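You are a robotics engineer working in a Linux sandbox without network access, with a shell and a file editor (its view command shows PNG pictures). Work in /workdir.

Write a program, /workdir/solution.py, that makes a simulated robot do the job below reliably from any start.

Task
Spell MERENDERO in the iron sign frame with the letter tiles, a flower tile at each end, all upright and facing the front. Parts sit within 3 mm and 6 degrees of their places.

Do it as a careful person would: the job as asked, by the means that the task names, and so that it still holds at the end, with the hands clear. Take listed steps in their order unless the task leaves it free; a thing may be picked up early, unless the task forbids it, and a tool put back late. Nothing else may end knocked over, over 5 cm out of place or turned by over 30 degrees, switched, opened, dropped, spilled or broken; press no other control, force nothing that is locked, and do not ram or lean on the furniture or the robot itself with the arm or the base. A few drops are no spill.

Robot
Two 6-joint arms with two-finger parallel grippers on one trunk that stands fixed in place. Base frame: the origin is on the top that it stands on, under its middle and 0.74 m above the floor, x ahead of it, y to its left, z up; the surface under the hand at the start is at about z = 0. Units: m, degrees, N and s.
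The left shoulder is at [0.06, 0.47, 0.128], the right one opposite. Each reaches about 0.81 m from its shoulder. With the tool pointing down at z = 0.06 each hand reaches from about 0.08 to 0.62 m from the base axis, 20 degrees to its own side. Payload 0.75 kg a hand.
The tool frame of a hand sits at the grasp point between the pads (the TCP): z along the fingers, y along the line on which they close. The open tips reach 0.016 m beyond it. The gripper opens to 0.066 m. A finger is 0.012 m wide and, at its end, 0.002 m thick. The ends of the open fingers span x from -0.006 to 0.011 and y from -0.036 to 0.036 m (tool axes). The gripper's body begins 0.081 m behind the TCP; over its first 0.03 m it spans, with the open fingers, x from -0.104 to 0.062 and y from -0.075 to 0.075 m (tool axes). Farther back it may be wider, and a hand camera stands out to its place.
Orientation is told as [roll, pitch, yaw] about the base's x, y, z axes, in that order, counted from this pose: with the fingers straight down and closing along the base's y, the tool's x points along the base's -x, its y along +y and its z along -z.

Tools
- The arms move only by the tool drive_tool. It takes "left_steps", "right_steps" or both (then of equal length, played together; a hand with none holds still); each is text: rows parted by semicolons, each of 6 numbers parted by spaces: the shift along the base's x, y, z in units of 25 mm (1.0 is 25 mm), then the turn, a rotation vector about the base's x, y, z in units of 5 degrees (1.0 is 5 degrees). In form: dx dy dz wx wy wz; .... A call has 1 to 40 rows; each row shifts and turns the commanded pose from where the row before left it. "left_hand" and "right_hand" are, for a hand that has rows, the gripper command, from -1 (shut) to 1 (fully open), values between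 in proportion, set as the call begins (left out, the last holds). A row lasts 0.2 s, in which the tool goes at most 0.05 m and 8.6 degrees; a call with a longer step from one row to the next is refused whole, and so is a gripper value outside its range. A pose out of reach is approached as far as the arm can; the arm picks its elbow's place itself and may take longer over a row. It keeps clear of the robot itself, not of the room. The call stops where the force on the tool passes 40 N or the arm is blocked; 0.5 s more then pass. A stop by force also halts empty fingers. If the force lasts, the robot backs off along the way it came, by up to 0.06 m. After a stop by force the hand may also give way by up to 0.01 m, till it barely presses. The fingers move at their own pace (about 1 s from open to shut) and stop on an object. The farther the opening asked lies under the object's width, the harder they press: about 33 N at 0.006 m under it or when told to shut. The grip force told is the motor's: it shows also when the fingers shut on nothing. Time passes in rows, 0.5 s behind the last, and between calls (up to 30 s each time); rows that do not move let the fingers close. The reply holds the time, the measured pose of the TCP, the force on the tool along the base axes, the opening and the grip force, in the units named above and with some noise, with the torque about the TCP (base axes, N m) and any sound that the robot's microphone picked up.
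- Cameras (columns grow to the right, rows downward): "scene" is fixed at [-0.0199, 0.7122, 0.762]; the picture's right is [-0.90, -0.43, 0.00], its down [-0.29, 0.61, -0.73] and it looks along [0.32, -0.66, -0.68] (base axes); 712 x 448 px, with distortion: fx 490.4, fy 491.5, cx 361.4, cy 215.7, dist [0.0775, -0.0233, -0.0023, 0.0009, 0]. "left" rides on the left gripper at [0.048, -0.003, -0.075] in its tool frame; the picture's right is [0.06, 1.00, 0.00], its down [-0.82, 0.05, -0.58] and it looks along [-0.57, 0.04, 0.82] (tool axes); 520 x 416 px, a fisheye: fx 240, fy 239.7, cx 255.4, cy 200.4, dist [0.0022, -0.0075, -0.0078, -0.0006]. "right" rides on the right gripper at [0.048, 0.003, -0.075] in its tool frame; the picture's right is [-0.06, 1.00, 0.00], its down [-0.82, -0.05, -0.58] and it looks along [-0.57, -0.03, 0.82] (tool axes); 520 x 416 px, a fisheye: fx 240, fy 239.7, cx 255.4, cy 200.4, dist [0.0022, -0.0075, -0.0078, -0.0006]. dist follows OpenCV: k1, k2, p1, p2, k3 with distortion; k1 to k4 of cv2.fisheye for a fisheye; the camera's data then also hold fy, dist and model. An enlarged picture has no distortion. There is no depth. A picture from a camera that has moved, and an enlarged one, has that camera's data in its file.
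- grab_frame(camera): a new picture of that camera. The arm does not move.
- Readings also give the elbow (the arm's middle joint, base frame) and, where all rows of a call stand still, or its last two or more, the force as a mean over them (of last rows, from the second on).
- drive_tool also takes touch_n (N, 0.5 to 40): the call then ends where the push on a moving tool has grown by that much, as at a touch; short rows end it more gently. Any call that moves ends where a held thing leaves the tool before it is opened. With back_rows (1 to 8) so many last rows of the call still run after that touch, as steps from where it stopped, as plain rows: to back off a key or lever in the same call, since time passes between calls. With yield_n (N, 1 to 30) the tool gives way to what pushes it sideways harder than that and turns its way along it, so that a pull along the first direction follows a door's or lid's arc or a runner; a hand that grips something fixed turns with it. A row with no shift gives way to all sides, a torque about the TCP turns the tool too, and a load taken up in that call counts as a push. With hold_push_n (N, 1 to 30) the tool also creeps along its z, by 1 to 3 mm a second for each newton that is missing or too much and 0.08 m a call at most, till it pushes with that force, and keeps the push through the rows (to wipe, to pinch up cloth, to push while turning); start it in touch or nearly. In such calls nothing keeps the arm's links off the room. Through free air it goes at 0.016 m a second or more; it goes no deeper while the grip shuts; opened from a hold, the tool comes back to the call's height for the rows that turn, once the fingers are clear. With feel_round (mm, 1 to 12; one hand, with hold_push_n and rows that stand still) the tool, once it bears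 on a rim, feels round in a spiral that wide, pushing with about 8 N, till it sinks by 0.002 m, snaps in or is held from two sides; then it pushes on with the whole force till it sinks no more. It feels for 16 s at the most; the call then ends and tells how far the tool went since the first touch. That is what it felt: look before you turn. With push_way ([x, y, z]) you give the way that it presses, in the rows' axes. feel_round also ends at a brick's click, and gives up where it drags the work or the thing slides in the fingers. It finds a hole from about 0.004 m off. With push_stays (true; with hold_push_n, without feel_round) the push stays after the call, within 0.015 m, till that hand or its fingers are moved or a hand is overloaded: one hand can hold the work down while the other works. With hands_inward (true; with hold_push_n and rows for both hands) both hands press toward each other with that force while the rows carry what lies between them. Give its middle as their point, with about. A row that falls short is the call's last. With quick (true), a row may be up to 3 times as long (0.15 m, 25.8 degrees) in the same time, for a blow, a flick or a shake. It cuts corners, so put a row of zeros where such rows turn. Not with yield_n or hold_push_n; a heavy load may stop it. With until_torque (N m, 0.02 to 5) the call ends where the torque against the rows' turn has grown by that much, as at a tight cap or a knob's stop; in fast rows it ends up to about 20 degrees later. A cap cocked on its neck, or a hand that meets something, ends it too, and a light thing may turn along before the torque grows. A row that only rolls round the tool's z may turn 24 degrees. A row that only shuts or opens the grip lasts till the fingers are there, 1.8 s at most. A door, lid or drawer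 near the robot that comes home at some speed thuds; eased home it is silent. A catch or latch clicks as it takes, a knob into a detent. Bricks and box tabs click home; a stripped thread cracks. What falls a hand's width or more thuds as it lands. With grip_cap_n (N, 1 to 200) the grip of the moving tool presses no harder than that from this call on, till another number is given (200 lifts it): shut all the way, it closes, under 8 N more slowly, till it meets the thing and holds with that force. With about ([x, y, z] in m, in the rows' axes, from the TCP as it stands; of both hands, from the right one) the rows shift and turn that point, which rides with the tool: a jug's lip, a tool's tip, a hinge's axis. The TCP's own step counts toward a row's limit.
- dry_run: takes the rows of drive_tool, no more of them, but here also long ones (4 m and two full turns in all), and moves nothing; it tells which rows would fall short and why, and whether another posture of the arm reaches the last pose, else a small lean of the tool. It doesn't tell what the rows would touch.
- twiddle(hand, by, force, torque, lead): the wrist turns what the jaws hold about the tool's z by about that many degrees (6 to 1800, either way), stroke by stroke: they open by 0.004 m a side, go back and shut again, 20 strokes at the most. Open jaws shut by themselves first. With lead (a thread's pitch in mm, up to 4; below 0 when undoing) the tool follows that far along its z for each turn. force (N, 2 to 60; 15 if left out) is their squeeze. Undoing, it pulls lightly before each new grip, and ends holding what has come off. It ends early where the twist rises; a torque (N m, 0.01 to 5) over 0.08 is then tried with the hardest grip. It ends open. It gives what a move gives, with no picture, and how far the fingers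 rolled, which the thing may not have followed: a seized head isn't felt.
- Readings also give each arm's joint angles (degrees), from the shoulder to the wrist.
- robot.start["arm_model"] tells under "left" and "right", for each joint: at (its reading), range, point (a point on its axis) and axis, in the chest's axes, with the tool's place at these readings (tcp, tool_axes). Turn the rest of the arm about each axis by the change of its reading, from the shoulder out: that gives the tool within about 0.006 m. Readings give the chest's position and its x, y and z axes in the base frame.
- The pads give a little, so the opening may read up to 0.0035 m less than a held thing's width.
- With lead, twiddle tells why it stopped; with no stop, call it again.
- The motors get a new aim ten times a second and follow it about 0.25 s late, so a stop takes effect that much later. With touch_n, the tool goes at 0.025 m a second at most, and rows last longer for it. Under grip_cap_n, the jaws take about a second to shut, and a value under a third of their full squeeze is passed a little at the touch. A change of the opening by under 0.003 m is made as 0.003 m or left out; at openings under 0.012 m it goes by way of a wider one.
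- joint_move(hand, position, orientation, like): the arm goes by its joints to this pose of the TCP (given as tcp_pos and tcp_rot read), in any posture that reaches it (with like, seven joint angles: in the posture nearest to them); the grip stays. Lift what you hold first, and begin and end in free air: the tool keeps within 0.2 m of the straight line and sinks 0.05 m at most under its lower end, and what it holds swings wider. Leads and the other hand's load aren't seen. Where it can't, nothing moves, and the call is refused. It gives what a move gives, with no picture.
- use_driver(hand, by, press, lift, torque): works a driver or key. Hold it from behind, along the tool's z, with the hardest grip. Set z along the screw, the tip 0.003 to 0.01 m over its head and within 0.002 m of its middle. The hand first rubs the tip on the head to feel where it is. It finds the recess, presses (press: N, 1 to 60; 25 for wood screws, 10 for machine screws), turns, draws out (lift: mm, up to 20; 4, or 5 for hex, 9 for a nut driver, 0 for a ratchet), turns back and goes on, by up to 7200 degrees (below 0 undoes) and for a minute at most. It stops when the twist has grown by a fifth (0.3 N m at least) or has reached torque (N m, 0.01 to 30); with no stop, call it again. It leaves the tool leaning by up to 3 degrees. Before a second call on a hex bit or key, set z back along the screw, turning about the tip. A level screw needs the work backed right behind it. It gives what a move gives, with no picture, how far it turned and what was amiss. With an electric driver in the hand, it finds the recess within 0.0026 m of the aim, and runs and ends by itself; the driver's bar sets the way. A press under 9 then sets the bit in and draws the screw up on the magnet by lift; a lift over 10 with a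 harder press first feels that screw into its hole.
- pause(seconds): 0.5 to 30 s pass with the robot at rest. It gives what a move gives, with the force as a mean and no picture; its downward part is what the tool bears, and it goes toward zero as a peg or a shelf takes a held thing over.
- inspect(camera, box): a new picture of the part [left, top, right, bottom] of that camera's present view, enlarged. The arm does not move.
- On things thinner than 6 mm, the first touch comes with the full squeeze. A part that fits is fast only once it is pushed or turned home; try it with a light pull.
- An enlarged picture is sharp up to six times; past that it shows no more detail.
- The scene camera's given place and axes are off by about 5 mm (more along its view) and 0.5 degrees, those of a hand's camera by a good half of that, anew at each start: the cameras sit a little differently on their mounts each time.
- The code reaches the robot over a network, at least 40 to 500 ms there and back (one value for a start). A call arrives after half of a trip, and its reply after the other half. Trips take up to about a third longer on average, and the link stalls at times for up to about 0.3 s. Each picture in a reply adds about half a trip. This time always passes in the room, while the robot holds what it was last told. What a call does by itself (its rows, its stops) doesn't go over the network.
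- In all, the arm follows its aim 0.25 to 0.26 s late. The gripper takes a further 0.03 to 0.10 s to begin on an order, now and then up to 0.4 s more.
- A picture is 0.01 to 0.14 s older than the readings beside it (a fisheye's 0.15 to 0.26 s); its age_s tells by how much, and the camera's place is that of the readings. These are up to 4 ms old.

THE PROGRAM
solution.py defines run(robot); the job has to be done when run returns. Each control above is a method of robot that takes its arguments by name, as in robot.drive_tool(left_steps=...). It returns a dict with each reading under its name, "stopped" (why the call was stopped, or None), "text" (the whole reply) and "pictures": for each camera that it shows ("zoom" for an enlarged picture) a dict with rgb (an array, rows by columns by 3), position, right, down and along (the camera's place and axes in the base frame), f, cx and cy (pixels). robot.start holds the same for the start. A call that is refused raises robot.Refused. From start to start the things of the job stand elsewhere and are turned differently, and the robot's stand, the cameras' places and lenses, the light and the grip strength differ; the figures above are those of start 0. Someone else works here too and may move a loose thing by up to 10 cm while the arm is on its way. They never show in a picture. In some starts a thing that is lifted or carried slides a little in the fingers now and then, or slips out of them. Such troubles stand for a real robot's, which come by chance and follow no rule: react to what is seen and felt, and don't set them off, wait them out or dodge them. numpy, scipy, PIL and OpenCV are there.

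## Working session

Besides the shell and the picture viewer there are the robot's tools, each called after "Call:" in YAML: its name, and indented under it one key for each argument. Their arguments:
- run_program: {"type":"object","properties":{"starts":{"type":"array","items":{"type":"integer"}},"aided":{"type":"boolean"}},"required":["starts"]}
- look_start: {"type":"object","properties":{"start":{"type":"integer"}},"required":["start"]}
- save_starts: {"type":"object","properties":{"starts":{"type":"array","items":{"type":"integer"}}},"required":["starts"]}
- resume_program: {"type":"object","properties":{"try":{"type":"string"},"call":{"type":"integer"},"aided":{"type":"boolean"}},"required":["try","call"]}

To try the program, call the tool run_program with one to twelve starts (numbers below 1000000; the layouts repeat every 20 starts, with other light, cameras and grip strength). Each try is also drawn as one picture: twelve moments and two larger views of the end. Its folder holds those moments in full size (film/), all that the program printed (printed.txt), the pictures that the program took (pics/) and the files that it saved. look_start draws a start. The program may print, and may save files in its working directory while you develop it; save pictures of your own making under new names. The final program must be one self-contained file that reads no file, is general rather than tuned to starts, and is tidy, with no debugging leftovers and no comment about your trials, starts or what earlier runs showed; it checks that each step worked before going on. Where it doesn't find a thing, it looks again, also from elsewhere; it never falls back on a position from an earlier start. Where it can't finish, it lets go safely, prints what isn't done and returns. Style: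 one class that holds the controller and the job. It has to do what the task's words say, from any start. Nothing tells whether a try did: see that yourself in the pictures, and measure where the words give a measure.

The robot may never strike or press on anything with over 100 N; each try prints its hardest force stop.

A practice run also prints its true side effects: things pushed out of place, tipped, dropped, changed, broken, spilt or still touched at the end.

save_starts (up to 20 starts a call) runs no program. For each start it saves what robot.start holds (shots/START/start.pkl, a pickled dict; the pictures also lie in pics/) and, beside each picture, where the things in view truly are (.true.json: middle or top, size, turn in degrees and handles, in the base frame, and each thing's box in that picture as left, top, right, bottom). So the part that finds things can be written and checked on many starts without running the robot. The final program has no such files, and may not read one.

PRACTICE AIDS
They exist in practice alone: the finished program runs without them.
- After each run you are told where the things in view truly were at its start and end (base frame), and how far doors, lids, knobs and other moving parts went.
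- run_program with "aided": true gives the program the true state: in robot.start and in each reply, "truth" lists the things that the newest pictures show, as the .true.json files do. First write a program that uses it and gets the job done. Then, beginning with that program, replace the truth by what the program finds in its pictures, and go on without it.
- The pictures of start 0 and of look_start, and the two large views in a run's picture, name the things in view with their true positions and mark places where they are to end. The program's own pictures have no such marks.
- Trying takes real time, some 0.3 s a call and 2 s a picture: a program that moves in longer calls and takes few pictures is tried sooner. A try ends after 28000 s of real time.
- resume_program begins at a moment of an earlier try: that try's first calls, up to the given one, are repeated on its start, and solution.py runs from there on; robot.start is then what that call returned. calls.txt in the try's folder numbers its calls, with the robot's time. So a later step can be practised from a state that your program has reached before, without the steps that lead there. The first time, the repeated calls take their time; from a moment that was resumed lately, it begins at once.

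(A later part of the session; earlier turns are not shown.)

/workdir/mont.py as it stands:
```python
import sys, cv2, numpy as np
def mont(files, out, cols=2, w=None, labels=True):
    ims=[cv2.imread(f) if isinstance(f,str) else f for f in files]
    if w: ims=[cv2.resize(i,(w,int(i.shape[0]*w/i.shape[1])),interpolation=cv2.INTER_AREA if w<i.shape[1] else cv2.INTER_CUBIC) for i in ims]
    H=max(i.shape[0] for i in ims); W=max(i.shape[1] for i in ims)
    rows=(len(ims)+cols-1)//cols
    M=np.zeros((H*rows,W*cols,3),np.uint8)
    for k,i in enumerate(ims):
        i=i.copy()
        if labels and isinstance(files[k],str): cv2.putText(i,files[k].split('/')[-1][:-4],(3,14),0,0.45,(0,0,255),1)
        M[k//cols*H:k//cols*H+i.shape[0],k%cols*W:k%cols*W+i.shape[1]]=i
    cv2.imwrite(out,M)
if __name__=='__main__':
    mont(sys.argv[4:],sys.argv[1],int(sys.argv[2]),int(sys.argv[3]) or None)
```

```bash
cd /workdir; cat dev/devrun.py dev/ed.py dev/snap.py dev/redo.py; cat dev/t11.py
```

```text
import sys; sys.path[:0]=['/workdir/dev','/workdir']
from dbg import *
import core, traceback, copy
class Rec:
    def __init__(s,robot): s.r=robot; s.start=robot.start; s.Refused=robot.Refused; s.log=[('start',{},robot.start)]; s.truth=robot.start.get('truth')
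    def __getattr__(s,name):
        def f(**k):
            r=getattr(s.r,name)(**k); s.log.append((name,k,r)); s.truth=r.get('truth',s.truth); return r
        return f
    def save(s): pickle.dump(s.log,open('log.pkl','wb'))
class Dbg(SignSetter):
    n=0
    def fit(s,view,group):
        s.res=super().fit(view,group); s.res.group=group; return s.res
    def observe(s,view):
        d={k:v for k,v in vars(s).items() if k not in('robot','res')}
        pickle.dump((d,view.picture,view.eye,view.lens,view.table,getattr(s.robot,'truth',None)),open('snap%03d.pkl'%s.n,'wb'))
        super().observe(view); r=s.res
        txt='%d c%d '%(s.n,len(s.robot.log)-1)+' '.join('%s%.1f'%(t.kind[0],f) for t,f,c in zip(r.group,r.found,r.counts) if c>=10)+' X'*sum(t.seen is False for t in s.things())
        cv2.imwrite('ov%03d.jpg'%s.n,draw(view,r,txt=txt)); s.n+=1
        return view
    def note(s,*w):
        print('c%d'%(len(s.robot.log)-1),*w,s.truthinfo() if w[0] in('load','seated','stood') else '')
    def truthinfo(s):
        T=s.robot.truth
        if not T or not hasattr(s,'cur'): return ''
        p=s.pose(s.cur)[:3,3]; ts=[t for t in T if 'tile' in t['name']]
        if not ts: return ''
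        t=min(ts,key=lambda t:np.linalg.norm(t['centre']-p))
        return 'true-est(frame axes) %s tilt %s'%((t['centre']-p)@s.pose(s.frame)[:3,:3]/MM,t['tilt'])
    def plan(s,tile):
        s.cur=tile; t=time.time(); r=super().plan(tile); print('plan %.1fs'%(time.time()-t)); return r
class Ed:
    def __init__(s,path='/workdir/dev/core.py'): s.path=path; s.s=open(path).read()
    def rep(s,a,b):
        assert s.s.count(a)==1,(a,s.s.count(a)); s.s=s.s.replace(a,b)
    def between(s,a,b,new):
        assert s.s.count(a)==1,(a,s.s.count(a))
        i=s.s.index(a); j=s.s.index(b,i+1) if b else len(s.s); s.s=s.s[:i]+new+s.s[j:]
    def save(s): open(s.path,'w').write(s.s)
from dbg import *
import devrun, glob
def load(run,n,cls=SignSetter):
    d,picture,eye,lens,table,truth=pickle.load(open(glob.glob('/workdir/runs/%s'%run)[0]+'/snap%03d.pkl'%n,'rb'))
    S=cls.__new__(cls); vars(S).update(d)
    smooth=cv2.GaussianBlur(picture['rgb'].astype(np.float32),(0,0),.7); col=log_colours(smooth)
    V=Record(picture=picture,eye=eye,lens=lens,smooth=smooth,table=table,shares=look_shares(col,table))
    return S,V,truth
def held(S): return [a for a in S.arms if a.held]
from snap import *
def redo(run,n,scale=2):
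    S,V,T=load(run,n); g=S.things(); r=S.fit(V,g)
    txt='%s %d '%(run,n)+' '.join('%s%.1f'%(t.kind[0],f) for t,f,c in zip(g,r.found,r.counts) if c>=10)
    im=draw(V,r,txt=txt)
    if hasattr(r,'edges'):
        for p,ok in zip(r.edges.pixels,r.good): cv2.circle(im,tuple(((p+.5)*2-.5).round().astype(int)),2,(0,255,0) if ok else (0,0,255),-1)
    return im
if __name__=='__main__':
    fs=[]
    for k,a in enumerate(sys.argv[2:]):
        run,n=a.split(':'); cv2.imwrite('/tmp/r%d.png'%k,redo(run,int(n))); fs.append('/tmp/r%d.png'%k)
    import subprocess; c=int(sys.argv[1]); subprocess.run(['python3','/workdir/mont.py','/workdir/pics/a.png',str(c),str(1920//c)]+fs)
from dbg import *
import core
ims=[]; out=[]
core.print=lambda *a: out.append(round(float(a[1]),2))
def test(S,views,tr,name):
    t0=time.time(); out.clear(); ok=S.find_racks(views); fp=S.spot_frame(views)
    if fp is not None:
        S.frame=S.new_thing('frame',None,fp,ON_TABLE); out.append(S.best_turn(views,S.frame,np.pi))
        for v in sorted(views,key=lambda v:-S.agreement([v],[S.frame])): S.observe(v); out.append(S.frame.seen)
    f=[t for t in tr if 'frame' in t['name']][0]; F=rigid(f['centre'][:2]+[0],about(2,f['yaw']*DEG))
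    if S.frame:
        ts=np.array([t['centre'] for t in tr if 'tile' in t['name']]); e=np.sort([np.linalg.norm(ts-S.pose(t)[:3,3],axis=1).min()/MM for t in S.tiles])
        print(name,ok,*out,'frame',terr(S.pose(S.frame),F)[[0,1,5]],'tiles',e[[0,-2,-1]].round(),'%.1fs'%(time.time()-t0))
        for v in views: ims.append(draw(v,S.fit(v,S.things()),txt=name))
    else: print(name,ok,out)
for n in range(20):
    st=pickle.load(open(f'../shots/{n}/start.pkl','rb')); S=SignSetter(Record(start=st)); V=[S.new_view(a,st['pictures'][a.name]) for a in S.arms]+[S.new_view(None,st['pictures']['scene'])]
    for a,v in zip(S.arms,V): r=S.fit(v,a.fingers); S.state,S.covariance=r.state,r.covariance
    import json
    tr=sum([json.load(open(f'../shots/{n}/pics/000_{c}.true.json'))['things'] for c in('scene','left','right')],[])
    test(S,V,tr,str(n))
for n in(0,1,2,3,4,6):
    log=pickle.load(open(f'../runs/007_start{n}/log.pkl','rb')); S=SignSetter(Record(start=log[0][2])); S.take_readings(log[-4][2])
    V=[S.new_view(a,l[2]['pictures'][c]) for a,l,c in zip(S.arms+[None],log[-3:],('left','right','scene'))]
    for a,v in zip(S.arms,V): r=S.fit(v,a.fingers); S.state,S.covariance=r.state,r.covariance
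    test(S,V,log[0][2]['truth'],'o%d'%n)
pickle.dump(ims,open('/tmp/ims.pkl','wb'))
```

```bash
cd /workdir; cat dev/dbg.py; cat dev/t19.py; ls runs | tail -20; ls runs/011_start2 | head -30; cat runs/011_start2/notes.txt | tail -60
```

```text
import sys; sys.path[:0]=['/workdir/dev','/workdir']
import pickle,time
from core import *
from mont import mont
np.set_printoptions(linewidth=200,suppress=True,precision=2)
def draw(view,res,scale=2,gain=1.3,txt=''):
    im=(255*(view.picture['rgb'][:,:,::-1]/255.)**(1/gain)).astype(np.uint8)
    im=cv2.resize(im,None,fx=scale,fy=scale,interpolation=cv2.INTER_CUBIC)
    for r in (res if isinstance(res,list) else [res]):
      if hasattr(r,'edges'):
        e=r.edges
        for p,g,a,b in zip(e.pixels,r.good,*e.looks.T):
            x,y=((p+0.5)*scale-0.5).round().astype(int); im[y:y+2,x:x+2]=((0,255,0) if a!=b else (255,255,0)) if g else ((0,0,255) if a!=b else (255,0,255))
    cv2.putText(im,txt,(5,22),0,0.7,(0,255,255),2)
    return im
def terr(A,B):
    D=inverse(B)@A; return np.r_[D[:3,3]/MM,turn_vector(D[:3,:3])/DEG]
# in-hand refit test: disturb the held tile's estimate and see if the fit brings it back
from snap import *
import copy
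rng=np.random.default_rng(0)
for run in ('010_start7','011_start2','011_start5'):
  cnt=0
  for n in range(12,60):
    try: S,V,T=load(run,n)
    except FileNotFoundError: break
    if not held(S) or V.picture.get('model')=='fisheye' or V.eye is S.scene_eye: continue
    a=held(S)[0]; t=a.held; cnt+=1
    if cnt>4: break
    pivot=carry(inverse(S.pose(t))@S.pose(a.tool),PINCH)
    s0,c0,b0=S.state.copy(),S.covariance.copy(),t.base.copy(); out=[]
    ts=[x for x in T if 'tile' in x['name']]; tt=min(ts,key=lambda x:np.linalg.norm(x['centre']-S.pose(t)[:3,3]))
    for k in range(4):
        S.state,S.covariance=s0.copy(),c0.copy()
        d=np.array([3*MM,0,3*MM,0,7*DEG,0])*rng.normal(size=6)*(k>0)
        t.base=b0@rigid(pivot)@nudge(d)@rigid(-pivot)
        r=S.fit(V,S.things()); i=[j for j,x in enumerate(S.things()) if x is t][0]; first=r.found[i],r.ends[i]
        S.loosen(t,spread((4,0,4),(0,9,0)),pivot=pivot); S.observe(V)
        D=inverse(S.pose(S.frame))@S.pose(t)
        if k==0: ref=D
        out.append('%.1f/%.1f>%s%d foot %s tilt %.1f'%(*first,t.seen,t.ends_seen,(carry(D,FOOT)-carry(ref,FOOT))/MM,np.degrees(np.arcsin(D[0,2]))))
    print(run,n,'true tilt',tt['tilt'],'dz %.1f'%((tt['centre'][2]-(S.pose(S.frame)@ref)[2,3])/MM)); print('    '+'\n    '.join(out))
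003_start1
003_start11
004_start7
005_start5
006_start10
007_start0
007_start1
007_start2
007_start3
007_start4
007_start6
008_start7
009_start7
010_start7
011_start0
011_start1
011_start2
011_start3
011_start4
011_start5
calls.txt
film
film.png
log.pkl
notes.txt
ov000.jpg
ov001.jpg
ov002.jpg
ov003.jpg
ov004.jpg
ov005.jpg
ov006.jpg
ov007.jpg
ov008.jpg
ov009.jpg
ov010.jpg
ov011.jpg
ov012.jpg
ov013.jpg
ov014.jpg
ov015.jpg
ov016.jpg
ov017.jpg
ov018.jpg
ov019.jpg
ov020.jpg
ov021.jpg
ov022.jpg
ov023.jpg
ov024.jpg
c69 hover [ 1.17 -0.47 47.68] 
c70 in [ 0.11 -0.6  34.83] 
c71 seat [ 2.54  1.07 24.39] 
c75 seated True true-est(frame axes) [-0.17 -0.73  0.08] tilt 0
plan 0.2s
c75 MOVE O 9 left [4] True 
c90 load (True, True) True True 0.0067 true-est(frame axes) [-0.2  -0.54 -0.14] tilt 3
c90 hover [ 0.29  0.17 48.17] 
c91 in [ 0.59 -0.39 34.  ] 
c92 seat [ 0.67  0.25 12.6 ] 
c96 seated True true-est(frame axes) [-0.25 -0.48  0.05] tilt 0
plan 0.2s
c96 MOVE E 4 right [33] True 
c112 load (True, True) None None 0.0067 true-est(frame axes) [-0.33 -0.19 -0.33] tilt 1
c112 hover [ 0.04 -0.59 46.28] 
c113 in [-0.07 -0.8  31.39] 
c114 seat [-0.77 -1.56  0.96] 
c118 seated True true-est(frame axes) [-1.9  -0.44 -0.06] tilt 0
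plan 0.3s
c118 MOVE N 5 left [2] True 
c134 load (True, True) True True 0.0067 true-est(frame axes) [ 1.6  -0.78 -3.43] tilt 3
c134 hover [-0.27 -0.8  51.39] 
c135 in [ 0.91 -0.65 40.39] 
c136 in2 [ 2.4   0.09 39.98] 
c140 load (True, True) True True 0.0067 true-est(frame axes) [ 1.6  -0.26 -2.91] tilt 7
c140 hover [-3.42 -1.03 49.85] 
c141 again [-1.77 -1.6  49.75] 
c142 in [ 0.92 -0.64 40.5 ] 
c143 in2 [ 2.04 -0.06 39.88] 
c147 load (True, True) True True 0.0067 true-est(frame axes) [ 1.84 -0.09 -4.06] tilt 8
c147 hover [-2.06 -1.77 50.99] 
c148 in [ 1.64 -0.78 40.79] 
c149 in2 [ 2.67 -0.11 40.69] 
c153 load (True, True) True True 0.0067 true-est(frame axes) [ 0.33 -0.12 -3.57] tilt 10
c153 hover [-0.56 -2.85 44.51] 
c154 in [ 1.83 -0.77 41.26] 
c155 in2 [ 5.57 -1.28 39.59] 
c159 load (True, True) True True 0.0067 true-est(frame axes) [-2.33 -0.19 -3.22] tilt 14
c159 hover [ 5.68 -4.63 53.19] 
c160 again [ 5.16 -5.04 52.21] 
c161 in [ 5.13 -4.12 39.99] 
c162 in2 [ 5.94 -3.08 39.31] 
c166 load (True, True) True True 0.0067 true-est(frame axes) [-1.   -0.59 -2.73] tilt 15
c166 hover [ 2.17 -4.74 46.69] 
c167 again [ 1.85 -3.62 52.31] 
c168 in [ 3.74 -1.95 40.41] 
c169 in2 [ 4.95 -1.84 39.68] 
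Traceback (most recent call last):
  File "solution.py", line 5, in run
    try: S.run()
         ~~~~~^^
  File "/workdir/dev/core.py", line 1408, in run
    self.set_tiles()
    ~~~~~~~~~~~~~~^^
  File "/workdir/dev/core.py", line 1402, in set_tiles
    self.insert(arm, goal.lift)
    ~~~~~~~~~~~^^^^^^^^^^^^^^^^
  File "/workdir/dev/core.py", line 1373, in insert
    raise Setback("a tile does not enter its slot")
core.Setback: a tile does not enter its slot
```

View /workdir/runs/011_start0/film.png

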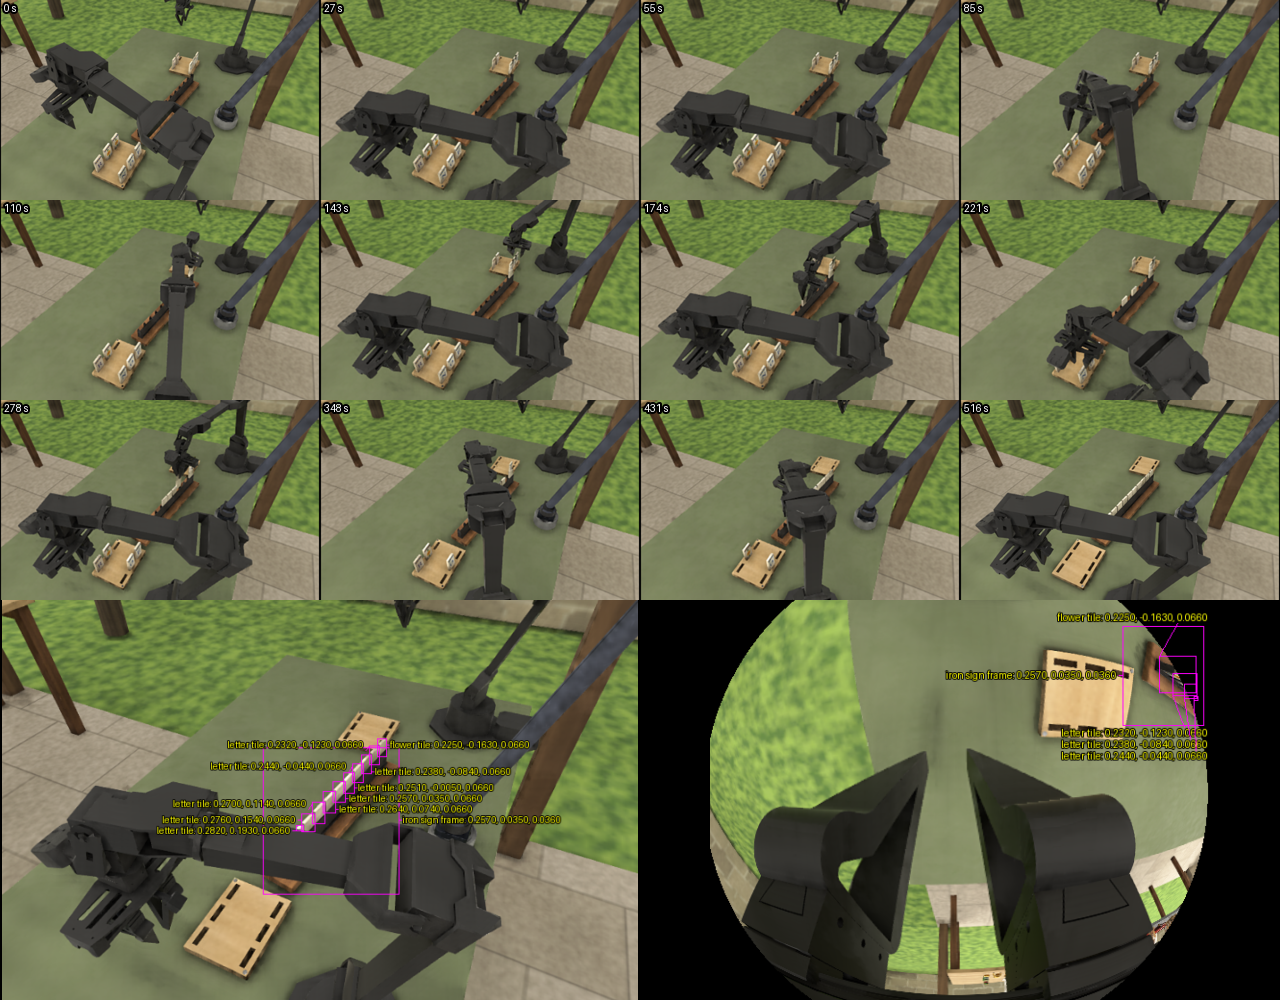

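```bash
cd /workdir/dev; python3 redo.py 4 011_start2:6 011_start2:7 011_start2:8 011_start2:9 011_start2:10 011_start2:11 011_start2:30 011_start2:31 011_start2:32 011_start2:33 011_start2:34 011_start2:35; head -30 ../runs/011_start2/notes.txt; cat ../mont.py
```

```text
c13 margin 48.00000000000003 
plan 5.5s
c32 MOVE M 1 right [36] True 
c47 load (True, True) None None 0.0067 true-est(frame axes) [-1.18 -1.02 -1.46] tilt 2
c47 hover [-1.03 -2.07 46.51] 
c48 in [ 0.45 -0.75 33.05] 
c49 seat [-0.36 -0.75  0.47] 
c53 seated True true-est(frame axes) [-2.28 -0.95 -0.21] tilt 0
plan 0.1s
c53 MOVE * 10 left [5] True 
c69 load (True, True) True True 0.0067 true-est(frame axes) [ 0.86 -0.19 -1.57] tilt 2
c69 hover [ 1.17 -0.47 47.68] 
c70 in [ 0.11 -0.6  34.83] 
c71 seat [ 2.54  1.07 24.39] 
c75 seated True true-est(frame axes) [-0.17 -0.73  0.08] tilt 0
plan 0.2s
c75 MOVE O 9 left [4] True 
c90 load (True, True) True True 0.0067 true-est(frame axes) [-0.2  -0.54 -0.14] tilt 3
c90 hover [ 0.29  0.17 48.17] 
c91 in [ 0.59 -0.39 34.  ] 
c92 seat [ 0.67  0.25 12.6 ] 
c96 seated True true-est(frame axes) [-0.25 -0.48  0.05] tilt 0
plan 0.2s
c96 MOVE E 4 right [33] True 
c112 load (True, True) None None 0.0067 true-est(frame axes) [-0.33 -0.19 -0.33] tilt 1
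c112 hover [ 0.04 -0.59 46.28] 
c113 in [-0.07 -0.8  31.39] 
c114 seat [-0.77 -1.56  0.96] 
c118 seated True true-est(frame axes) [-1.9  -0.44 -0.06] tilt 0
plan 0.3s
import sys, cv2, numpy as np
def mont(files, out, cols=2, w=None, labels=True):
    ims=[cv2.imread(f) if isinstance(f,str) else f for f in files]
    if w: ims=[cv2.resize(i,(w,int(i.shape[0]*w/i.shape[1])),interpolation=cv2.INTER_AREA if w<i.shape[1] else cv2.INTER_CUBIC) for i in ims]
    H=max(i.shape[0] for i in ims); W=max(i.shape[1] for i in ims)
    rows=(len(ims)+cols-1)//cols
    M=np.zeros((H*rows,W*cols,3),np.uint8)
    for k,i in enumerate(ims):
        i=i.copy()
        if labels and isinstance(files[k],str): cv2.putText(i,files[k].split('/')[-1][:-4],(3,14),0,0.45,(0,0,255),1)
        M[k//cols*H:k//cols*H+i.shape[0],k%cols*W:k%cols*W+i.shape[1]]=i
    cv2.imwrite(out,M)
if __name__=='__main__':
    mont(sys.argv[4:],sys.argv[1],int(sys.argv[2]),int(sys.argv[3]) or None)
```

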